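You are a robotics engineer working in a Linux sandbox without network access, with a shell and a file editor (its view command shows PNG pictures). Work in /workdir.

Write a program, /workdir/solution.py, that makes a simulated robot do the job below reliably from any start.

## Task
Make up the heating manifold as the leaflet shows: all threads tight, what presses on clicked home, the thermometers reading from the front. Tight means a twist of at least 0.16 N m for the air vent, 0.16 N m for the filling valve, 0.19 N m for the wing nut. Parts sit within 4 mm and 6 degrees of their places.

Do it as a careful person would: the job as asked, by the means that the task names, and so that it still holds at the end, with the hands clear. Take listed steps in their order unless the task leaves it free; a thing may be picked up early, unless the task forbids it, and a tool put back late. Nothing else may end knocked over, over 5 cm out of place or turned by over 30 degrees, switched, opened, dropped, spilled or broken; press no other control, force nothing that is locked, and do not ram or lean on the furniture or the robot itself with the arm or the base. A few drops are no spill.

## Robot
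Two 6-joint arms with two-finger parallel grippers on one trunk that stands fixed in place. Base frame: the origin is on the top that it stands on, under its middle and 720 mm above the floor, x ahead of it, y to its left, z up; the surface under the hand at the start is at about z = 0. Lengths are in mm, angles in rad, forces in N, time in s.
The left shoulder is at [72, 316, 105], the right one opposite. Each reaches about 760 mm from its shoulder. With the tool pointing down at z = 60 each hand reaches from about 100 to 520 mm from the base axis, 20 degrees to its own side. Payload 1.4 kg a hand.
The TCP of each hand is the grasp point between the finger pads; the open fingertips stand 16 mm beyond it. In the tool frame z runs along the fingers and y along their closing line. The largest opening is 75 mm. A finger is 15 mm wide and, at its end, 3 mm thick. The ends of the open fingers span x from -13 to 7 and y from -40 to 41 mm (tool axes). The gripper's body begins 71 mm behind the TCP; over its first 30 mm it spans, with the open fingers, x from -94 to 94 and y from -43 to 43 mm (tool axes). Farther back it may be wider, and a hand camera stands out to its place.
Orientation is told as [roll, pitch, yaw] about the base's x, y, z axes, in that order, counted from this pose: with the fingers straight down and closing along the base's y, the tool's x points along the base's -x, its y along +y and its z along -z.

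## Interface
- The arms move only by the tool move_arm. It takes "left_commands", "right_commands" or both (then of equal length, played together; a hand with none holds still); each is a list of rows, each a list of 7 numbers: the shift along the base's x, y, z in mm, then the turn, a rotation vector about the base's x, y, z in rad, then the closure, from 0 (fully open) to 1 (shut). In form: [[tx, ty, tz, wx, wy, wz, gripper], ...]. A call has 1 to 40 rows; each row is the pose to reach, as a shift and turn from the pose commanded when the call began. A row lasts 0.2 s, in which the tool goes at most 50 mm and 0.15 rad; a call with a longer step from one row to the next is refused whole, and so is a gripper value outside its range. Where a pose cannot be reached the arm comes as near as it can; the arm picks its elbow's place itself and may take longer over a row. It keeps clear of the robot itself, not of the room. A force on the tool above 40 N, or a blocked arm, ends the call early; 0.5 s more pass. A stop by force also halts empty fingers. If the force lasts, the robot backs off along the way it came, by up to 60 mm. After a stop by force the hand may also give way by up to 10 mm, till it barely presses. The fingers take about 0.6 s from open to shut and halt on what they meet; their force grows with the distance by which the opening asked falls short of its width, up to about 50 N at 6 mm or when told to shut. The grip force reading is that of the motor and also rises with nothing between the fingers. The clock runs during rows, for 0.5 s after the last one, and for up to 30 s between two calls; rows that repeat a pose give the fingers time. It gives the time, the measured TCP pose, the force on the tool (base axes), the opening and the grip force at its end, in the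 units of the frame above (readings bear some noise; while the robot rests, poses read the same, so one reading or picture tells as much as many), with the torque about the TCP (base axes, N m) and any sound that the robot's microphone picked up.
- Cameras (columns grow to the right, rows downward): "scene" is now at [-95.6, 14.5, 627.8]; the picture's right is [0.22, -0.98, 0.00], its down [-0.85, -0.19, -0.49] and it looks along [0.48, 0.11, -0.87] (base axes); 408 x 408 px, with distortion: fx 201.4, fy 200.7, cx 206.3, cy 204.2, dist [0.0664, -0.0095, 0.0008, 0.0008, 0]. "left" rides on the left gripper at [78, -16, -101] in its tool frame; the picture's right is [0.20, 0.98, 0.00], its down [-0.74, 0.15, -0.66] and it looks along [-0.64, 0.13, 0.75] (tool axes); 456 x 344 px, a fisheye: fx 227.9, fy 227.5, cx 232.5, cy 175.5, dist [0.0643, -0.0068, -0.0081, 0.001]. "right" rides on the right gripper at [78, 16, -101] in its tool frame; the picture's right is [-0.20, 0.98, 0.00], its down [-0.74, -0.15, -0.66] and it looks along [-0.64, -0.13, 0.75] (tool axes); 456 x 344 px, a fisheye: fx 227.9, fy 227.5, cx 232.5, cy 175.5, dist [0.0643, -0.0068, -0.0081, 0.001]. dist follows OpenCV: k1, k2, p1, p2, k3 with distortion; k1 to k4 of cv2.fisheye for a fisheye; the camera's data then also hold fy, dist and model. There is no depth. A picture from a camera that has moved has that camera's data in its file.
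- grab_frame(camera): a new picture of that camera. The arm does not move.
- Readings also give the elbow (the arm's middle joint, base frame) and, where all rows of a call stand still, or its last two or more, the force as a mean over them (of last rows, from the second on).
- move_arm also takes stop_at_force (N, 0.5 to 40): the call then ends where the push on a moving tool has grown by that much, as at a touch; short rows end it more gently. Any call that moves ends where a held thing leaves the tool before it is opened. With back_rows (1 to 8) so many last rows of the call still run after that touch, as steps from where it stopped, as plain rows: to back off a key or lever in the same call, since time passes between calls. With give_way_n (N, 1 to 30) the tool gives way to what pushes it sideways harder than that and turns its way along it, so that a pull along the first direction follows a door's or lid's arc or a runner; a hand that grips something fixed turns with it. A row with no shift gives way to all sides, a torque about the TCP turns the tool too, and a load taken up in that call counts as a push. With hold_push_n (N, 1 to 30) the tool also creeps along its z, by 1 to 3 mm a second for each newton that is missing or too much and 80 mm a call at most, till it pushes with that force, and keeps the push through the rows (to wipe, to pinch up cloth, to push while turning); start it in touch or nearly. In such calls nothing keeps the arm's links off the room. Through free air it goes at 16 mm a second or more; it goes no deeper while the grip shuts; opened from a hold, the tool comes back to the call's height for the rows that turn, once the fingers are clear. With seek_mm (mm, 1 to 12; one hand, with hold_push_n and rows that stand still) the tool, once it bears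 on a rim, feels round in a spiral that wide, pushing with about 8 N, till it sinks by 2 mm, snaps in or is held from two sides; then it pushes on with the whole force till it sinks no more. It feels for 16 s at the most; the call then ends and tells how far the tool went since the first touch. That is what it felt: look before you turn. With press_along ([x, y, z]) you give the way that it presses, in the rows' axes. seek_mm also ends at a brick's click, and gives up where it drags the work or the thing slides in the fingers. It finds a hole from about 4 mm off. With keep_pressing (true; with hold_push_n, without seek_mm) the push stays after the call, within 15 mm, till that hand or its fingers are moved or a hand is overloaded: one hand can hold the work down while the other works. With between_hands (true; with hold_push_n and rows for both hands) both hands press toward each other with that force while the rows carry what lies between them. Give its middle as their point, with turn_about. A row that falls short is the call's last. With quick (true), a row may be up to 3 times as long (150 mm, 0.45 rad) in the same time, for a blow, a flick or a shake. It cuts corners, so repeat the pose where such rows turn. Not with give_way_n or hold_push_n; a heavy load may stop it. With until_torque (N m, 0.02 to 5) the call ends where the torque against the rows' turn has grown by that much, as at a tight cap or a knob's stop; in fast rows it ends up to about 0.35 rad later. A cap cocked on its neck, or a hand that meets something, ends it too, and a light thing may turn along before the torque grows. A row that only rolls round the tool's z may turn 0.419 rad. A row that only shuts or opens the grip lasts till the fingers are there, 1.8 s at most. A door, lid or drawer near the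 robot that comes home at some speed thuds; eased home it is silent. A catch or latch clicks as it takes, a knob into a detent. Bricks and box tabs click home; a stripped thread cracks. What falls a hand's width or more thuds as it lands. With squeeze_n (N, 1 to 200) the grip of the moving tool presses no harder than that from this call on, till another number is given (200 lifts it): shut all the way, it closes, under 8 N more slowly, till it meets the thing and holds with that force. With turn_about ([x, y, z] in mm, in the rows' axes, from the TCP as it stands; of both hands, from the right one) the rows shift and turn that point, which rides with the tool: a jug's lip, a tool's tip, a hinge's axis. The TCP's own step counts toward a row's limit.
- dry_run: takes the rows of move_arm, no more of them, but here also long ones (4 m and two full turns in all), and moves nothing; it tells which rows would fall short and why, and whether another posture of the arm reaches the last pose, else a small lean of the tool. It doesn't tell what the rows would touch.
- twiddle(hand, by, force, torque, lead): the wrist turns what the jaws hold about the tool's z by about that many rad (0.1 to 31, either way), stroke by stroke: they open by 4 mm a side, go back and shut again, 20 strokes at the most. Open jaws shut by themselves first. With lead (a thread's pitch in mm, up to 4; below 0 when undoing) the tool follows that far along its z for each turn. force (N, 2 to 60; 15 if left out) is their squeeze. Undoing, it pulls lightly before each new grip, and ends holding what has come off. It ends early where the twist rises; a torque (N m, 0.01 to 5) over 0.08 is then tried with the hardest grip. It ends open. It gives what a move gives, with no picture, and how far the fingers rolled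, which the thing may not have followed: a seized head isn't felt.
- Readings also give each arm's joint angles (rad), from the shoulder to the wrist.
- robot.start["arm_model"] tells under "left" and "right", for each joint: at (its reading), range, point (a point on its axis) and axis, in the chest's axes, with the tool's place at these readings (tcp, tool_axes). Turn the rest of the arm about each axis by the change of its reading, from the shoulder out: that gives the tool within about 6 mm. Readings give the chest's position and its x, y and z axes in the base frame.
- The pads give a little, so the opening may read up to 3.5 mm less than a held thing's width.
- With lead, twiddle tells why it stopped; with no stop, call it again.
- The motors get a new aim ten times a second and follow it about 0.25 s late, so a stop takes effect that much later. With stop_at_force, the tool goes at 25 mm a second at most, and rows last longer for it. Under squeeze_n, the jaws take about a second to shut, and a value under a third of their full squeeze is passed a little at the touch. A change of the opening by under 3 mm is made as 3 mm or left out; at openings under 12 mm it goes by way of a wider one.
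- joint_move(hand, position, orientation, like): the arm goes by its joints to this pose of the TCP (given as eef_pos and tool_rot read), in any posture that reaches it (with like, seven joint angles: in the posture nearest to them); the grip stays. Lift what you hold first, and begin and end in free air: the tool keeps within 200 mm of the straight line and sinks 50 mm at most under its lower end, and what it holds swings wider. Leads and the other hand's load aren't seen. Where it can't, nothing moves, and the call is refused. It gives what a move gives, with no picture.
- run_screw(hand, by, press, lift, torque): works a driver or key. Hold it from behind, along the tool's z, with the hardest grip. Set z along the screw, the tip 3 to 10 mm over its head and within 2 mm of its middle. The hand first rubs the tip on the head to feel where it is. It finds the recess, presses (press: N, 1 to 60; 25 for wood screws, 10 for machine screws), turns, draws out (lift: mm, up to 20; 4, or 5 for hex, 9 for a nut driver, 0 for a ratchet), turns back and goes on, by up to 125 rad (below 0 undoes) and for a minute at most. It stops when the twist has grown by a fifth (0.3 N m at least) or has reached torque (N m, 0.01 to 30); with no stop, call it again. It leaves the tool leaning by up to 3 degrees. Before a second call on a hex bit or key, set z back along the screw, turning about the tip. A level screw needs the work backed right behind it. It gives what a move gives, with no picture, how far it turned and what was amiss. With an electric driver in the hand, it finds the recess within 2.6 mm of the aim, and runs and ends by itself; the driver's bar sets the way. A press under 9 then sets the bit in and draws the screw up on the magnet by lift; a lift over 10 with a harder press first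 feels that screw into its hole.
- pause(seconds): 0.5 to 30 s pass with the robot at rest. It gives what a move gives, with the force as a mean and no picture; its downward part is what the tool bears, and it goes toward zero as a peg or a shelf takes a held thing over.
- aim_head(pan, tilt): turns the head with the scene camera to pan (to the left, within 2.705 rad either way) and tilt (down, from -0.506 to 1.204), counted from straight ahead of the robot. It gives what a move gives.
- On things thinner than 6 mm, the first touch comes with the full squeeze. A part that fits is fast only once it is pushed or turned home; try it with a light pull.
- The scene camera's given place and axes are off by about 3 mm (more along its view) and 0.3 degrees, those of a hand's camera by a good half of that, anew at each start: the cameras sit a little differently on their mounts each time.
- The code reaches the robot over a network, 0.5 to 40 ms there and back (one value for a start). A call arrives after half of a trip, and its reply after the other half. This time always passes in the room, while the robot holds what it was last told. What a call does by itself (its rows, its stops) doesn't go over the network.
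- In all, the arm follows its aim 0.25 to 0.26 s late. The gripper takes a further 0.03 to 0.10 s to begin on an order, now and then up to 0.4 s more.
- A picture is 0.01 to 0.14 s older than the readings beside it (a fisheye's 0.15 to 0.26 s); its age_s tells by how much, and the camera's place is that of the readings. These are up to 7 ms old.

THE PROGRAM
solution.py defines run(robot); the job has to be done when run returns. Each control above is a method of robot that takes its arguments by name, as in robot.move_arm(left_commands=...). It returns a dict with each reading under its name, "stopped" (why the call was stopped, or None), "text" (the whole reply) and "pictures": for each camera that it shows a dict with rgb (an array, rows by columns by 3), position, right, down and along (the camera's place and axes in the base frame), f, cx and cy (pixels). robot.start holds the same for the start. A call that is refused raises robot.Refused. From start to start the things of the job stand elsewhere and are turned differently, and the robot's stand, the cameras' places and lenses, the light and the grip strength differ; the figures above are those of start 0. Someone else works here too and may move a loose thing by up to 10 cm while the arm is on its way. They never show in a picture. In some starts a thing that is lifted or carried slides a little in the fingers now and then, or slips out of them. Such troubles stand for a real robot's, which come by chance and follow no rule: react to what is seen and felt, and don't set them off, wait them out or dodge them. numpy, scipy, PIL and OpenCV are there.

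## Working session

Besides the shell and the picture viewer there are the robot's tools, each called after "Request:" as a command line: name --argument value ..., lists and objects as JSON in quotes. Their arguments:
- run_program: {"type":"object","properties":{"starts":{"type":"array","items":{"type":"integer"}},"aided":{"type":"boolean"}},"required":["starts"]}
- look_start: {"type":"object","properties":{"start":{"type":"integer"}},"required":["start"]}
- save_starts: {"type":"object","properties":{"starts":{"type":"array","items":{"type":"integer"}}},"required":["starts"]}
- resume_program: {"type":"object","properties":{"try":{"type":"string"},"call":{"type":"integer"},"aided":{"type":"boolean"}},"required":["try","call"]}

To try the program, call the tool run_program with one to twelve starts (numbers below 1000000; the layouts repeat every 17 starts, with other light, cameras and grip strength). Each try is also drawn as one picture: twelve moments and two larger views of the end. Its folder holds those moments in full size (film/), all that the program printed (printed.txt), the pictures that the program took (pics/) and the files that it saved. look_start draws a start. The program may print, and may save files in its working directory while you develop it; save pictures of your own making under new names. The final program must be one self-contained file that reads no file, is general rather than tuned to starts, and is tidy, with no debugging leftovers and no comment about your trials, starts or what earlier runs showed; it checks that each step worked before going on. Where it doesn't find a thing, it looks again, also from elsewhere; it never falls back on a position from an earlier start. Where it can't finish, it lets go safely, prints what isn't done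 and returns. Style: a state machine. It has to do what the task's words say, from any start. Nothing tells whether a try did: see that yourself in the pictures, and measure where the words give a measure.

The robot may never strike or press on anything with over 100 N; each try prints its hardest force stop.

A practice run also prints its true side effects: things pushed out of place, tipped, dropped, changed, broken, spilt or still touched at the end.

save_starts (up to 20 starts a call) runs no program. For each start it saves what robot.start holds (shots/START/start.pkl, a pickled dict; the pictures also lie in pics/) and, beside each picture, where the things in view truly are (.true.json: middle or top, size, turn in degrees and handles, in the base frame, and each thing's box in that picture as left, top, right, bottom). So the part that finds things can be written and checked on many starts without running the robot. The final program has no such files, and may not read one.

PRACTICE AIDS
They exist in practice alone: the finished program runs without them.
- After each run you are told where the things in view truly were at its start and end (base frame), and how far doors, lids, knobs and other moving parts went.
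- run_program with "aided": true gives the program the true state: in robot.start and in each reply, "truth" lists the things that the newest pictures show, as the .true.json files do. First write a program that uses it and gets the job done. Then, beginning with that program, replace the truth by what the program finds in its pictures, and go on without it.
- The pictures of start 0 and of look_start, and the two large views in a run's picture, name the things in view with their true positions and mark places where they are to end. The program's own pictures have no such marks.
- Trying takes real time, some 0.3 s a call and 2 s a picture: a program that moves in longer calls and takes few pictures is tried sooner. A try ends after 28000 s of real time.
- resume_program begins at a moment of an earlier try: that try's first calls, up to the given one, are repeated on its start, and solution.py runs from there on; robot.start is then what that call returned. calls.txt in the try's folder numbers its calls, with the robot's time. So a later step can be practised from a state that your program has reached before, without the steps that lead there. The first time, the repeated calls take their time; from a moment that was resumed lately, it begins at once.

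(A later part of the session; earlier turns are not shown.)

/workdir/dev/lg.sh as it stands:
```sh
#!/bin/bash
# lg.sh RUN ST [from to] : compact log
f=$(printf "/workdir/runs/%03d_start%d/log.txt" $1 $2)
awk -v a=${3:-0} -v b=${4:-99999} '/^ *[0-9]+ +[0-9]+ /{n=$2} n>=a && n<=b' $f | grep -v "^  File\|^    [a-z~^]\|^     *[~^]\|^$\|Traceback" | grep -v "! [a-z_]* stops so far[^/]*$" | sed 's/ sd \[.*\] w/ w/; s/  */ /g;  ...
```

View /workdir/v/a.png

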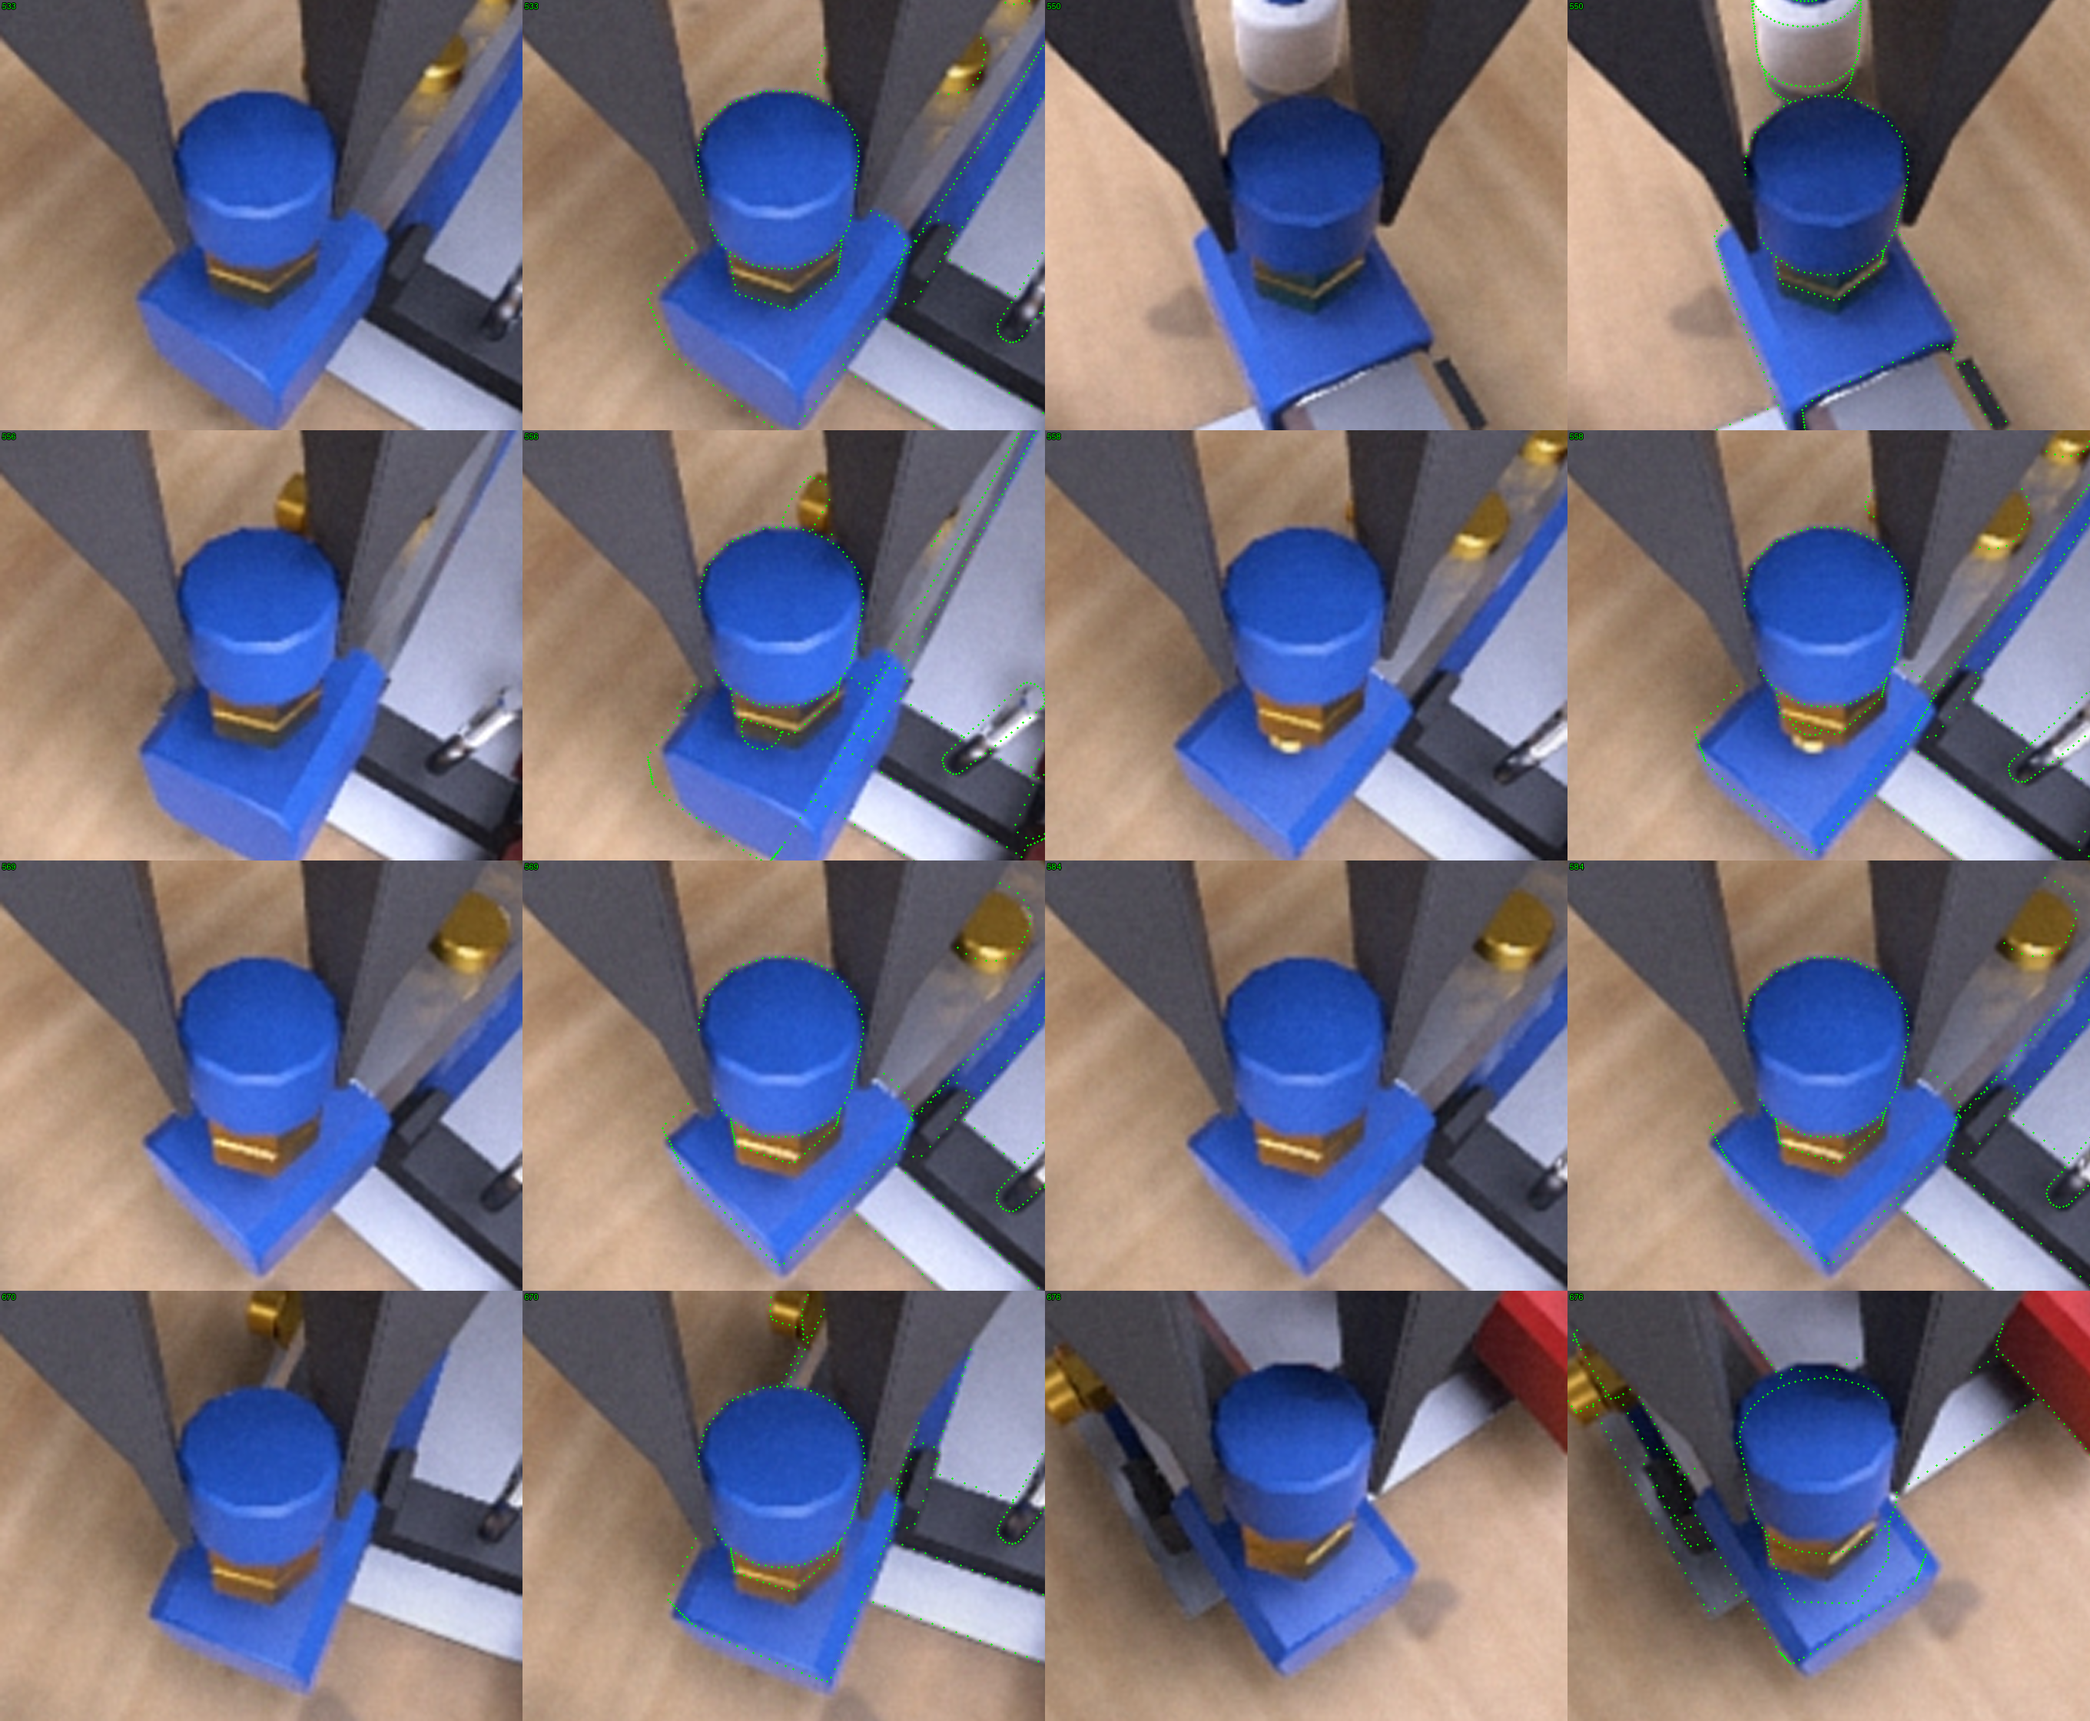

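```bash
cd /workdir && W=200 dev/lg.sh 17 2 514 572 | grep "hold\|manifold\|base" | cut -c1-150;  W=200 dev/lg.sh 17 2 668 800 | grep "hold" | cut -c1-150; cat src/d_vision.py
```

```text
 854 518 hold filling valve sup .993 first .993 n 53.6 moved [-1.3 -0.8 -0.3|.013 -.007 .000] w 29
 859 522 hold filling valve sup .962 first .962 n 46.1 moved [.112 -.062 -.054 .002 .002 0] w 29
 859 522 manifold sup .813 n 673 off [2.2 1.0 -1.2|-.006 -.002 -.002]
 859 522 base sup .823 n 95.9 off [0.2 -0.3 0.1|.000 .001 .000]
 861 524 hold filling valve sup .936 first .936 n 44.6 moved [.006 -.083 -.123 .002 -.002 .001] w 29
 861 524 manifold sup .783 n 671 off [1.6 1.2 -1.2|-.005 -.004 .001]
 861 524 base sup .806 n 102 off [0.3 -0.2 0.1|.000 -.003 -.001]
 876 533 hold filling valve sup .986 first .986 n 47.7 moved [-.163 .023 -.038 0 -.005 0] w 28.8
 876 533 manifold sup 0.76 n 650 off [0.9 1.8 -1.5|-.004 -.002 .001]
 876 533 base sup 0.71 n 88.2 off [0.7 -0.3 0.1|-.000 -.002 .000]
 897 550 hold filling valve sup .844 first .559 n 36.8 moved [-4.1 0.3 -1.6|.003 -.156 -.000] w 28.8
 897 550 manifold sup 0.66 n 208 off [-1.3 -0.5 -5.6|-.029 -.005 .010]
 897 550 base sup .569 n 79.1 off [-0.3 0.1 -0.0|.000 .003 -.000]
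 909 556 hold filling valve sup .859 first .859 n 37 moved [0.3 -0.0 -0.6|.001 .010 .000] w 28.8
 909 556 manifold sup .696 n 553 off [1.1 1.1 -0.4|-.009 -.004 .000]
 909 556 base sup .352 n 38.2 off [0.9 -0.3 0.0|-.000 .002 -.001]
 914 558 hold filling valve sup .866 first .866 n 36.2 moved [0.1 -0.07 .007 .003 .004 0] w 28.8
 914 558 manifold sup 0.75 n 636 off [2.0 0.6 0.2|-.005 -.007 -.000]
 914 558 base sup .866 n 78 off [1.0 -3.2 -0.2|.000 .003 .002]
 924 564 hold filling valve sup .807 first .807 n 38.5 moved [.181 -.008 .033 .001 .006 0] w 28.8
 924 564 manifold sup .741 n 658 off [2.0 0.0 0.8|-.009 -.007 -.003]
 924 564 base sup .673 n 84.1 off [-0.7 -3.0 -0.2|.000 .006 .001]
 933 569 hold filling valve sup .817 first .817 n 37.4 moved [-0.5 0.0 -0.2|.001 -.016 .001] w 28.8
 933 569 manifold sup .735 n 706 off [1.5 1.0 -1.4|-.004 -.007 .002]
 933 569 base sup .756 n 136 off [0.8 -2.9 0.2|.001 .000 .002]
1103 670 hold filling valve sup .904 first .904 n 41.3 moved [0.1 -0.0 -0.3|.001 -.003 .000] w 28.8
1110 676 hold filling valve sup .769 first .769 n 33.7 moved [-0.3 -0.1 0.4|-.004 -.003 -.000] w 28.8
1134 690 hold filling valve sup .833 first .833 n 40.2 moved [2.8 0.8 2.4|-.001 -.001 .001] w 28.8
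1172 714 hold filling valve sup .953 first .953 n 36.5 moved [-1.2 0.5 -1.1|-.001 -.007 -.000] w 28.4
1209 737 hold filling valve sup 0.87 first 0.87 n 31 moved [-1.9 -0.2 -1.5|.000 -.004 -.000] w 28.4
1244 759 hold filling valve sup .929 first .929 n 34.8 moved [-1.0 -0.6 -1.1|.002 -.010 .000] w 28.3
1279 781 hold filling valve sup .903 first .903 n 31.6 moved [-1.3 -0.3 -1.3|.000 -.006 .000] w 28.3
1300 793 hold filling valve sup .931 first .931 n 34.7 moved [-0.2 -0.4 -1.5|.002 -.017 .000] w 28.8
# --------------------------------------------------------------------------------------------- vision

GRAIN_FLOOR = 12.0


class Picture:
    """One camera picture with its lens model and, per pixel, how well it suits each colour."""

    def __init__(self, data):
        self.rgb = np.ascontiguousarray(data['rgb'], np.float32)
        self.fisheye = data.get('model') == 'fisheye'
        self.focal = np.array([data['f'], data.get('fy', data['f'])])
        self.middle = np.array([data['cx'], data['cy']])
        self.dist = np.r_[np.asarray(data.get('dist', []), float), np.zeros(5)]
        u, _, vt = np.linalg.svd(np.array([data['right'], data['down'], data['along']], float).T)
        self.pose = pose(data['position'], u @ vt)
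        self.size = np.array(self.rgb.shape[1::-1])
        self.hand, self.arm, self.q, self.opening = [], None, None, None
        self.grain = self._grain()
        self.suits = self._colours()

    def update(self):
        """For a hand's camera: takes its true pose, and that of the hand before it, from what is known of the arm."""
        self.pose = self.arm.tool(self.q) @ self.arm.mount
        self.hand = [(hand_shape(round(self.opening)), inverse(self.arm.mount))]

    def _grain(self):
        """Per pixel, the sharpness of an edge there (0 to 1) and twice the angle of its normal, as a complex number."""
        light = np.sqrt(self.rgb + 8)
        slope = cv2.Sobel(light, -1, 1, 0) + 1j * cv2.Sobel(light, -1, 0, 1)
        square = (slope ** 2).sum(2)
        real, imaginary, size = (cv2.GaussianBlur(v, (0, 0), 0.7) for v in (square.real, square.imag, (abs(slope) ** 2).sum(2)))
        return (real + 1j * imaginary) / (size + GRAIN_FLOOR)

    def _colours(self):
        r, g, b = np.log(cv2.GaussianBlur(self.rgb, (0, 0), 0.6) + 8).transpose(2, 0, 1)
        u, v, light = r - g, b - g, (r + g + b) / 3
        wood = (u > 0.07) & (u < 0.32) & (v < -0.06) & (v > -0.36) & (light > 4.4) & (r < 5.55)
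        usual = np.median(np.c_[u[wood], v[wood], light[wood]], 0) if wood.sum() > 1500 else (0.17, -0.17, 5.0)
        clipped, yellow = ramp(r, 5.53, 5.56), ramp(v / usual[1], 0.2, 0.5)
        u, v, level = u - usual[0] + 0.17, v - usual[1] - 0.17, usual[2]
        red = ramp(u + 0.35 * np.minimum(v, 0), 0.25, 0.45)
        blue = ramp(v - u, 0.35, 0.6)
        brass = ramp(-v, 0.33, 0.52) * (1 - red)
        plain = np.clip(1 - red - blue - brass, 0, 1)
        warm, dim = np.maximum(ramp(u - v, 0.14, 0.27), clipped * yellow), ramp(level - light, 0.35, 0.7)
        neutral = plain * (1 - warm)
        busy = ramp(cv2.GaussianBlur(abs(self.grain), (0, 0), 1.5), 0.25, 0.55)
        suits = np.zeros(self.rgb.shape[:2] + (ANY + 1,), np.float32)
        for colour, value in ((WOOD, plain * warm), (RED, red), (BLUE, blue), (BRASS, brass), (STEEL, neutral),
                              (GREY, neutral), (WHITE, neutral * (1 - 0.6 * dim)), (HAND, plain * dim), (HOLE, 0.7),
                              (DARK, neutral * ramp(level - light, 0.1, 0.45)), (CHROME, np.maximum(neutral, 0.55 * plain * busy))):
            suits[..., colour] = value
        return suits

    def pixels(self, p):
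        """Pixels of points given in the camera's axes."""
        d, x, y, z = self.dist, p[..., 0], p[..., 1], p[..., 2]
        if self.fisheye:
            r = np.hypot(x, y) + 1e-9
            a = np.minimum(np.arctan2(r, z), 1.5)
            s = a * a
            k = a * (1 + s * (d[0] + s * (d[1] + s * (d[2] + s * d[3])))) / r
            x, y = x * k, y * k
        else:
            z = np.maximum(z, 0.45 * np.hypot(x, y))
            x, y = x / z, y / z
            s = x * x + y * y
            k = 1 + s * (d[0] + s * (d[1] + s * d[4]))
            x, y = (x * k + 2 * d[2] * x * y + d[3] * (s + 2 * x * x), y * k + d[2] * (s + 2 * y * y) + 2 * d[3] * x * y)
        return np.stack([x, y], -1) * self.focal + self.middle

    def rays(self, uv):
        """Unit rays, in the camera's axes, through the given pixels."""
        goal = (np.asarray(uv, float) - self.middle) / self.focal
        guess = goal.copy()
        for _ in range(6):
            if self.fisheye:
                a = np.linalg.norm(guess, axis=-1, keepdims=True) + 1e-9
                ray = np.concatenate([guess * np.sin(a) / a, np.cos(a)], -1)
            else:
                ray = unit(np.concatenate([guess, np.ones_like(guess[..., :1])], -1))
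            guess += 0.87 * (goal - (self.pixels(ray) - self.middle) / self.focal)
        return ray

    def inside(self, uv, rim=3):
        ok = np.all((uv > rim) & (uv < self.size - 1 - rim), -1)
        return ok & (np.linalg.norm(uv - self.size / 2, axis=-1) < 246 - rim) if self.fisheye else ok

    def suit(self, uv, colour):
        x, y = (np.clip(np.rint(uv[..., k]).astype(int), 0, self.size[k] - 1) for k in (0, 1))
        return self.suits[y, x, colour]

    def edge_at(self, uv, normal):
        """How well an edge with this normal shows at each place (-1 to 1)."""
        x, y = (np.clip(np.rint(uv[..., k]).astype(int), 0, self.size[k] - 1) for k in (0, 1))
        return (self.grain[y, x] * (normal[..., 0] - 1j * normal[..., 1]) ** 2).real

    def colour_at(self, uv):
        grid = np.ascontiguousarray(uv, np.float32)
        return cv2.remap(self.rgb, grid[..., 0], grid[..., 1], cv2.INTER_LINEAR, borderMode=cv2.BORDER_REPLICATE)


def first_hit(bodies, rays):
    """Depth and colour of what each ray from the camera meets first; bodies are (shape, pose in the camera)."""
    depth, colour = np.full(len(rays), np.inf), np.full(len(rays), -1)
    for shape, T in bodies:
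        d, solid = shape.cast(inverse(T)[:3, 3], rays @ T[:3, :3])
        nearer = d < depth
        depth[nearer], colour[nearer] = d[nearer], shape.colour[solid[nearer]]
    return depth, colour


def outline(picture, shape, T, others, ground):
    """The edge points of a shape at T (camera axes) that should show, with the colours inside and outside.

    Chrome takes on any colour, but its creases show as well as its outline.
    """
    point, along, face_a, face_b, solid = shape.edges()
    sight = point - inverse(T)[:3, 3]
    a, b = (face_a * sight).sum(1), (face_b * sight).sum(1)
    crease = (shape.colour[solid] == CHROME) & (a < 0) & ((face_a * face_b).sum(1) < 0.6)
    index = np.nonzero((a * b < 0) | crease)[0]
    p = apply(T, point[index])
    uv = picture.pixels(p)
    tangent = picture.pixels(p + 0.2 * along[index] @ T[:3, :3].T) - uv
    normal = unit(tangent[:, ::-1] * (1, -1))
    outward = unit(np.cross(p, along[index] @ T[:3, :3].T))
    outward *= np.sign((outward * ((face_a + face_b)[index] @ T[:3, :3].T)).sum(1))[:, None]
    normal *= np.sign((normal * (picture.pixels(p + 0.2 * outward) - uv)).sum(1))[:, None]
    reach = np.linalg.norm(p, axis=1)
    density = np.linalg.norm(tangent, axis=1) / 0.2 * shape.spacing
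    keep = picture.inside(uv) & (density > 0.25)
    index, p, normal, outward, reach, density = (v[keep] for v in (index, p, normal, outward, reach, density))
    bodies, step = [(shape, T)] + others, outward * (reach / picture.focal[0])[:, None]
    depth, colour = first_hit(bodies, unit(np.concatenate([p - 0.3 * step, p + 0.6 * step, p - 2.2 * step, p + 2.2 * step])))
    depth, colour = depth.reshape(4, -1), colour.reshape(4, -1)
    own = shape.colour[solid[index]]
    colour[colour < 0] = ground
    keep = ((colour[0] == own) & (depth[0] > reach - 6) & (depth[1] > reach - 4) & (colour[1] != own)
            & (colour[2] == own) & (colour[3] == colour[1]) & (colour[1] != HAND))
    keep = np.where(own == CHROME, (depth[:2].max(0) > reach - 1) & (colour[2:] != HAND).all(0), keep)
    return index[keep], normal[keep], own[keep], colour[1][keep], np.minimum(density[keep] / 3, 1)


def find_edges(picture, uv, normal, inner, outer, span):
    """Along each normal, the offset (pixels) and quality of the colour step that suits the two colours best."""
    offsets = np.arange(-span - 2, span + 2.1, 0.5)
    line = uv[:, None] + offsets[None, :, None] * normal[:, None]
    side = (normal[:, ::-1] * (1, -1))[:, None]
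    rgb = (picture.colour_at(line - side) + picture.colour_at(line) + picture.colour_at(line + side)) / 3
    slope = np.linalg.norm(rgb[:, 4:] - rgb[:, :-4], axis=2) + np.linalg.norm(rgb[:, 3:-1] - rgb[:, 1:-3], axis=2)
    left, mid, right = slope[:, 1:-3], slope[:, 2:-2], slope[:, 3:-1]
    a, b = picture.suit(line, inner[:, None]), picture.suit(line, outer[:, None])
    evidence = np.clip(np.maximum(a[:, :-8] - a[:, 8:], b[:, 8:] - b[:, :-8]), 0, 1)
    evidence = np.where(inner[:, None] == CHROME, 0.5 * picture.edge_at(line[:, 4:-4], normal[:, None]) + 0.1,
                        (0.15 + evidence) * (0.3 + 0.7 * a[:, :-8]) / 1.15)
    quality = (mid >= left) * (mid > right) * evidence * mid / (mid + 40)
    centres = offsets[4:-4]
    best = np.argmax(quality * np.exp(-0.5 * (centres / (0.7 * span)) ** 2), 1)
    rows = np.arange(len(uv))
    left, mid, right = left[rows, best], mid[rows, best], right[rows, best]
    fine = 0.25 * (right - left) / np.maximum(2 * mid - left - right, 1e-6)
    return centres[best] + np.clip(fine, -0.25, 0.25) + 0.15, quality[rows, best]


def find_pattern(picture, uv, normal, weight, span):
    """Where edge points show best if they are shifted and turned as a whole, whatever the colours."""
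    reach, centre = np.arange(-round(1.5 * span), round(1.5 * span) + 1), uv.mean(0)
    steps = np.stack(np.meshgrid(reach, reach), -1).reshape(-1, 1, 2)
    turns = [rotation(angle * EZ)[:2, :2] for angle in np.linspace(-0.07, 0.07, 7) * math.sqrt(span)]
    scores = np.array([picture.edge_at(centre + (uv - centre) @ R + steps, normal @ R) @ weight for R in turns])
    turn, step = np.unravel_index(np.argmax(scores), scores.shape)
    return centre + (uv - centre) @ turns[turn] + steps[step]


class Fit:
    """A fitted pose and its covariance; support and count tell how many of the model's edges were found on it.

    bare is the share of its outline beside which the bench shows where it should.
    """

    def __init__(self, T, cov, support=0.0, count=0.0, bare=0.0):
        self.pose, self.cov, self.support, self.count, self.bare = T, cov, support, count, bare


def fit_edges(picture, shape, T, prior, others=(), ground=WOOD, spans=(10, 6, 4, 2.5, 2), anchor=None):
    """Fits the pose T (camera axes) of a shape to the picture's edges.

    prior is the information matrix of the step from anchor to the result. others only hide edges or lie behind them.
    """
    anchor = T if anchor is None else anchor
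    fit = Fit(T, np.linalg.inv(prior))
    for span in spans:
        index, normal, inner, outer, density = outline(picture, shape, T, list(others), ground)
        if len(index) < 6:
            return Fit(T, fit.cov)
        point = shape.edges()[0][index]
        uv = picture.pixels(apply(T, point))
        if span > 3 and (inner == CHROME).all():
            found, quality = find_pattern(picture, uv, normal, density, span), 0.4
        else:
            offset, quality = find_edges(picture, uv, normal, inner, outer, span)
            found = uv + normal * offset[:, None]
        for scale in (0.6 * span, 0.4 * span, 0.25 * span, 0.25 * span):
            p = apply(T, point)
            uv = picture.pixels(p)
            miss = ((found - uv) * normal).sum(1)
            rate = np.stack([((picture.pixels(p + 0.1 * e) - uv) * normal).sum(1) / 0.1 for e in np.eye(3)], 1)
            J = np.c_[rate, np.cross(p - T[:3, 3], rate)]
            weight = density * quality / (1 + (miss / scale) ** 2) ** 2 / max(0.5, 0.3 * span) ** 2
            cov = np.linalg.inv(J.T @ (J * weight[:, None]) + prior)
            T = nudged(T, cov @ (J.T @ (weight * miss) - prior @ difference(T, anchor)))
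        good = np.where(inner == CHROME, picture.edge_at(uv, normal) / 0.6, (np.abs(miss) < 1.0) & (quality > 0.08))
        count = float(np.clip(density @ good, 0, density.sum()))
        bare = picture.suit(uv + 3 * normal, WOOD) @ (outer == WOOD) / max(1, (outer == WOOD).sum())
        fit = Fit(T, cov, count / density.sum(), count, bare)
    return fit


def fit_widely(picture, shape, starts, prior, others, spans, anchor=None, enough=0.85):
    """The best of the fits from several poses; the first is kept unless another is clearly better."""
    best = None
    for T in starts:
        fit = fit_edges(picture, shape, T, prior, others, spans=spans, anchor=anchor)
        if best is None or fit.support * fit.count > 1.15 * best.support * best.count:
            best = fit
        if best.support > enough and best.count > 30:
            break
    return best


def information(spread, R=np.eye(3), lever=(0, 0, 0)):
    """Information matrix of a pose whose six spreads are given in the axes R, for the point lever from its origin."""
    B = np.kron(np.eye(2), R.T)
    B[:3, 3:] = R.T @ np.cross(lever, np.eye(3))
    return B.T @ np.diag(1 / np.asarray(spread, float) ** 2) @ B
```

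```bash
cd /workdir && cat src/c_parts.py; cat dev/pv.py
```

```text
# ------------------------------------------------------------------------------ the parts and the hand
# A part's frame has its origin in the middle of its underside and z up, as it sits in the finished manifold.
# The manifold's frame lies on the table between the two bars, with x away from the robot.

PLATE_TOP, RAIL_TOP, STUD_TOP = 4.0, 21.0, 81.0
BAR_X, STUD_Y, END_Y, UNIT_X = 55.0, 120.0, 160.0, 114.3
CIRCUITS = (75.0, 25.0, -25.0, -75.0)
BAR_TOP, BLOCK_TOP, DIAL_TOP = 39.0, 42.0, 26.1
CLAMP_UNDER, CLAMP_TOP = 11.0, 17.0
BAR_Z = RAIL_TOP - 2.0
CLAMP_Z = BAR_Z + BAR_TOP - CLAMP_UNDER


def plate_solids():
    top = PLATE_TOP
    solids = [box(-90, 145, -150, 150, 0, top, GREY), box(30, 80, -100, 100, top, top + 0.1, RED),
              box(-80, -30, -100, 100, top, top + 0.1, BLUE)]
    for y in (-STUD_Y, STUD_Y):
        solids += [box(-84, 84, y - 10, y + 10, top, RAIL_TOP, DARK), barrel(4, RAIL_TOP, STUD_TOP, STEEL, y=y)]
        solids += [box(x - 3.5, x + 3.5, y - 10, y + 10, RAIL_TOP, 37.8, DARK) for x in (-78.4, -31.7, 31.7, 78.4)]
    for s in (-1, 1):
        solids += [box(UNIT_X + 22.8 * s, UNIT_X + 25.5 * s, -58.5, 58.5, top, 10.3, DARK),
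                   box(UNIT_X - 22.8, UNIT_X + 22.8, 55.8 * s, 58.5 * s, top, 10.3, DARK)]
    return solids


def bar_solids(colour, spigot):
    solids = [prism(chamfered(18, 18, 5) + (0, 21), 1, -133, 133, STEEL)]
    for s in (-1, 1):
        solids += [prism(chamfered(21, 21, 4.8) + (0, 21), 1, 133 * s, 181.7 * s, colour),
                   barrel(5.1, BLOCK_TOP, 51.7, BRASS, y=END_Y * s)]
    for y in CIRCUITS:
        solids += [barrel(spigot, BAR_TOP, 47.3, BRASS, y=y)]
        solids += moved([barrel(12.3, 18, 26, BRASS, sides=6), barrel(10.2, 26, 37.4, BRASS)],
                        shift(0, y, 21) @ spin(EY, -pi / 2))
    return solids + moved([barrel(14, 181.7, 200, BRASS, sides=6)], shift(z=21) @ spin(EX, -pi / 2))


def unit_solids():
    wall, top = (np.insert(chamfered(22 - e, 55 - e, 2), 2, z, 1) for e, z in ((0, 31.6), (1.1, 32.7)))
    return [prism(wall[:, :2], 2, 0, 31.6, WHITE), Solid(wall, top, WHITE), box(-8, 8, -40, 40, 32.7, 33, DARK)]


def clamp_solids():
    return [box(-78, 78, -10, 10, CLAMP_TOP - 0.4, CLAMP_TOP, GREY), barrel(5, CLAMP_TOP, CLAMP_TOP + 0.05, HOLE),
            box(-77.9, 77.9, -9.9, 9.9, CLAMP_UNDER, CLAMP_TOP - 0.4, ANY)] + [
            box(x - 1, x + 1, -9.9, 9.9, 0, CLAMP_UNDER, ANY) for x in (-76.9, 76.9)]


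def nut_solids():
    wing = np.array([(7, 1.9), (16.2, 5.9), (21.9, 14.6), (20.5, 22.4), (14.2, 21.9), (7, 11)])
    return ([barrel(9, 0, 11.8, CHROME), barrel(4.35, -0.05, 11.85, CHROME)]
            + [prism(wing * (s, 1), 0, -1.9, 1.9, CHROME) for s in (-1, 1)])


def turned(colour, *profile):
    """A round body whose outline runs through these pairs of radius and height."""
    return [barrel(r0, z0, z1, colour, top=r1) for (r0, z0), (r1, z1) in zip(profile, profile[1:])]


def thermometer_solids(colour):
    return ([barrel(10, 0, 10.8, ANY)] + turned(colour, (20, 10.8), (20, 24.4), (18.5, 25.9))
            + [barrel(17.3, 25.9, DIAL_TOP, WHITE)])


METER = turned(RED, (13.9, 0), (13.9, 16.4), (12, 18.3)) + [barrel(7.8, 18.3, 54, ANY), barrel(8.4, 54, 56.2, RED)]
ACTUATOR = ([barrel(17.8, 0, 9.7, GREY)] + turned(WHITE, (17.2, 9.7), (20, 12.4), (20, 42.8), (16.7, 46.1))
            + [barrel(10.5, 46.1, 49, BLUE)])
VALVE = [barrel(13.7, 0, 21.4, BRASS, sides=6), barrel(14.9, 23.6, 42.2, BLUE)]
VENT = ([barrel(13, 0, 12.4, BRASS, sides=6)] + turned(BRASS, (13.3, 12.4), (16.5, 15.6), (16.5, 47.1), (14.8, 48.8))
        + [barrel(4.7, 48.8, 57, DARK)])
LEAFLET = Shape(moved([box(0, 303, -211, 211, -3, 0, WHITE)], spin(EY, -pi / 3)), 6)


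def grasp(point, azimuth, tilt, depth, roll=0.0):
    """The tool pose that has this point of a part between the pads, depth behind the fingertips."""
    return (shift(*point) @ spin(EZ, azimuth) @ pose(R=TOOL_DOWN) @ spin(EY, tilt) @ spin(EX, roll)
            @ shift(depth / 4 - 2, 0, depth - FINGERTIP))


class Kind:
    """One sort of part: its shape, how it can lie, where it can be held, and how it is joined.

    keys are points with a telling colour, patches its red and blue pieces. holds are (point, azimuth of the closing
    line, width, depth); the azimuth is None where the part is round. turns is the number of ways round that it may sit,
    entry how deep it goes onto its place. leans are the tilts of its axis in which it can lie, the usual one last, and
    topple is the tilt, in steps of GRASP_STEP, from which it just rights itself when it is stood up. margin is the
    least gap between the fingers and what stands out beside a hold.
    """

    def __init__(self, name, count, solids, keys, holds, joint, turns, entry, leans=(), topple=0.0, weight=0.6, margin=0.0):
        self.name, self.count, self.keys, self.joint, self.entry = name, count, keys, joint, entry
        self.shape, self.weight = Shape(solids, 1.5 if leans else 2.5), weight
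        self.size = self.shape.high - self.shape.low
        self.middle = np.array([0, 0, self.size[2] / 2])
        self.skin = self.shape.skin(260)
        self.patches = [self.shape.skin(80, list(run)) for colour, run in
                        itertools.groupby(range(len(solids)), lambda k: solids[k].colour) if colour in (RED, BLUE)]
        self.round = holds[0][1] is None
        self.turns = np.array([spin(EZ, 2 * pi * k / turns) for k in range(turns)])
        self.alike, self.dial = self.round and turns > 1, self.round and turns == 1
        self.mix_ups = [np.eye(4)] + [spin(EZ, pi)] * (turns == 1 and not self.round)
        self.rests = [np.eye(4)]
        for lean in leans:
            lying = spin(EY, lean) @ shift(z=-self.middle[2])
            self.rests.append(shift(z=-apply(lying, self.shape.corners)[:, 2].min()) @ lying)
        self.leaning_costs = 4 * (np.arange(math.ceil(topple) + 1) / max(topple, 1)) ** 1.5
        self.hull = spread_out(np.vstack([self.shape.corners[::3], self.skin[0]]), 150, 7)
        self._list_grasps(holds, margin)

    def _list_grasps(self, holds, margin):
        """Tool poses in the part's frame. Those that differ only by a turn of a round part share a family.

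        A loose grasp takes a lying part from any side, or a long one askew; it is only good for fetching a far part.
        first is the first grasp of each family, steeper the family that is one step nearer to the part's axis.
        """
        rows, steps, around = [], 18 if len(self.rests) > 1 else 8, np.arange(24) * pi / 12
        for (point, azimuth, width, depth), k in itertools.product(holds, range(-steps, steps + 1)):
            family = len(rows)
            for a in around if azimuth is None else (azimuth, azimuth + pi):
                G = grasp(point, a, k * GRASP_STEP, depth)
                if self.round or self.shape.distance(apply(G, hand_balls('right', width + 5 + 2 * margin)[:, :3])).min() > margin:
                    rows.append((G, width, family if self.alike else len(rows), False))
        point, azimuth, _, depth = holds[0]
        if len(self.rests) > 1:
            point, depth, azimuths, rolls = apply(self.rests[-1], self.middle), 6, around, (0, -0.15, 0.15)
        else:
            azimuths, rolls = () if self.round else (azimuth, azimuth + pi), (-0.45, -0.3, -0.15, 0.15, 0.3, 0.45)
        for a, tilt, roll in itertools.product(azimuths, 0.855 * np.sin(np.linspace(-1.4, 1.4, 15)), rolls):
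            G = inverse(self.rests[-1]) @ grasp(point, a, tilt, depth, roll)
            p = apply(inverse(G), self.skin[0])
            width = 2 * math.ceil(np.abs(p[(np.abs(p[:, 0]) < 30) & (p[:, 2] < FINGERTIP + 2), 1]).max())
            lift = max(0.0, 1 - apply(self.rests[-1] @ G, hand_balls('right', width + 16)[:8, :3])[:, 2].min())
            if width < OPEN - 14 and lift < 4:
                rows.append((inverse(self.rests[-1]) @ shift(z=lift) @ self.rests[-1] @ G, width, len(rows), True))
        self.grasps, self.widths, family, self.loose = (np.array(column) for column in zip(*rows))
        _, self.first, self.family = np.unique(family, return_index=True, return_inverse=True)
        self.steeper = np.arange(len(self.first))
        if len(self.rests) > 1:
            firm = np.nonzero(~self.loose[self.first])[0]
            axes = self.grasps[self.first[firm], :3, :3]
            tilted = axes @ np.array([rotation(EY * -np.sign(round(R[2, 0], 6)) * GRASP_STEP) for R in axes])
            self.steeper[firm] = firm[np.linalg.norm(tilted[:, None] - axes, axis=(2, 3)).argmin(1)]

    def levelled(self, T):
        """The same pose, but for a turn about the part's own axis that can't be seen."""
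        if abs(T[2, 2]) > 0.7 or not (self.round or T[2, 0] > 0):
            return T
        return T @ spin(EZ, math.atan2(-T[2, 1], -T[2, 0]) if self.round else pi)


SIDE = {'right': 1, 'left': -1}
OPEN = 75.0
FINGERTIP, GRASP_STEP = 15.0, pi / 24
FINGER = ((14.2, -3.2, 7.1, -0.3, 2.7), (7.5, -11.8, 6.7, 0.0, 4.0), (-11.1, -28.6, 6.7, 0.9, 6.3),
          (-44.2, -56.1, 7.2, 2.4, 17.8), (-68.0, -85.0, 10.0, 3.0, 23.0))
TOOL_DOWN = np.diag([-1.0, 1.0, -1.0])
CAMERA = np.array([86.0, 17.0, -110.0])


def finger_rings(opening, s):
    """Cross-sections of a finger; FINGER lists height, back, front, inner face and thickness of each."""
    return np.array([[(back, s * (opening / 2 + inner + t * thick), z), (front, s * (opening / 2 + inner + u * thick), z)][k]
                     for z, back, front, inner, thick in FINGER
                     for k, t, u in ((0, 0, 0), (1, 0, 0), (1, 0, 1), (0, 0.8, 0))]).reshape(-1, 4, 3)


@functools.lru_cache(None)
def hand_shape(opening):
    solids = [box(-94, 16, -46, 46, -95, -68, HAND, edges=False), barrel(30, -170, -95, HAND, x=-44, edges=False)]
    for s in (-1, 1):
        rings = finger_rings(opening, s)
        solids += [Solid(rings[k], rings[k + 1], HAND, edges=k < 3) for k in range(len(rings) - 1)]
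    return Shape(solids)


@functools.lru_cache(None)
def hand_balls(hand, opening):
    """Balls (x, y, z, radius in the tool's frame) that stand for the hand in tests of clearance."""
    balls = []
    for s in (-1, 1):
        rings = finger_rings(opening, s)
        for level in (0, 1, 1.4, 1.8, 2.2, 2.6, 3, 3.5, 4):
            k = min(int(level), 3)
            a, b, c, d = rings[k] + (level - k) * (rings[k + 1] - rings[k])
            across = np.linspace(0, 1, 2 if level < 1 else 3 if level < 2 else 4)[:, None]
            balls += [(*p, 0) for p in np.vstack([a + across * (b - a), d + across * (c - d)])]
    balls += [(x, y, -81, r) for x, r in ((-91, 18), (-42, 12), (-2, 12)) for y in (r - 44, 0, 44 - r)]
    balls += [(-44, 0, z, 32) for z in (-115, -150)]
    lens = CAMERA * (1, SIDE[hand], 1)
    balls += [(*lens, 19)] + [(*(lens + t * ((-14, 0, -125) - lens)), 9) for t in (0.35, 0.65)]
    return np.array(balls)


def bar_kind(name, colour, spigot):
    return Kind(name, 1, bar_solids(colour, spigot), [((0, y, 21), colour) for y in (-157, 157)],
                [((0, 0, 27.5), pi / 2, 36, 8)], 'lay', 1, 18, weight=6.8, margin=3.5)


def thermometer_kind(name, colour):
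    return Kind(name, 1, thermometer_solids(colour), [((0, 0, 26), WHITE)], [((0, 0, 19), None, 40, 8)], 'press', 1, 10.8)


KINDS = {kind.name: kind for kind in (
    bar_kind('red bar', RED, 7.5), bar_kind('blue bar', BLUE, 11.7),
    Kind('control unit', 1, unit_solids(), [((0, 0, 33), DARK)], [((0, 0, 22), pi / 2, 44, 10)], 'press', 2, 6.3,
         weight=2.2),
    Kind('clamp', 2, clamp_solids(), [((0, 0, 17), GREY)], [((0, 0, 15), 0, 20, 8)], 'lay', 2, 23.5),
    Kind('actuator', 4, ACTUATOR, [((0, 0, 27), WHITE)], [((0, 0, 28), None, 40, 9)], 'press', 24, 8.3, [1.58], 3),
    thermometer_kind('red thermometer', RED), thermometer_kind('blue thermometer', BLUE),
    Kind('air vent', 1, VENT, [((0, 0, 30), BRASS)], [((0, 0, 31), None, 33, 9)], 'screw', 24, 9.7, [1.58], 1.5),
    Kind('filling valve', 1, VALVE, [((0, 0, 33), BLUE)], [((0, 0, 32), None, 30, 8)], 'screw', 24, 9.7, [pi / 2], 2),
    Kind('flow meter', 4, METER, [((0, 0, 9), RED)], [((0, 0, 12.5), None, 28, 7)], 'press', 24, 8.3, [1.71], 2),
    Kind('wing nut', 2, nut_solids(), [((0, 0, 8), CHROME)], [((0, 0, 16.8), 0, 44, 5), ((0, 0, 7.5), pi / 2, 18, 5)],
         'screw', 24, 17, [2.0, pi / 2], 4))}
"""helpers to read a run's logged pictures"""
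from tk import *
def records(f):
    f=open(f,'rb');out=[]
    while True:
        try: out.append(pickle.load(f))
        except Exception: return out
def rundir(r,st): return f'/workdir/v/f{st}' if r=='f' else f'/workdir/runs/{int(r):03d}_start{st}'
def pics(r,st): return records(rundir(r,st)+'/pics.pkl')
def calls(r,st): return records(rundir(r,st)+'/calls.pkl')
def picture(rec):
    d=dict(rec['data']);d['rgb']=cv2.imdecode(d['rgb'],1)[...,::-1];p=Picture(d);p.pose=rec['pose'];p.hand=[(hand_shape(round(rec['width'])),inverse(rec['mount']))];return p
PLATE=Shape(plate_solids(),4)
def bodies_of(state,parts=True):
    B=[Body(PLATE,state['plate']),Body(LEAFLET,state['leaflet'])]
    for n,T,m,place,held in state['parts'] if parts else []:
        if not held: b=Body(KINDS[n].shape,T,KINDS[n],m);b.place=place;B.append(b)
    return B
def shown(rec,state=None,s=1,crop=None):
    p=picture(rec);items=in_camera(p,bodies_of(state or rec['state']))
    if rec['load']: items=[(KINDS[rec['load']].shape,inverse(rec['mount'])@rec['held'])]+items
    return overlay(p,items,s,crop,others=p.hand,allv=True)
```

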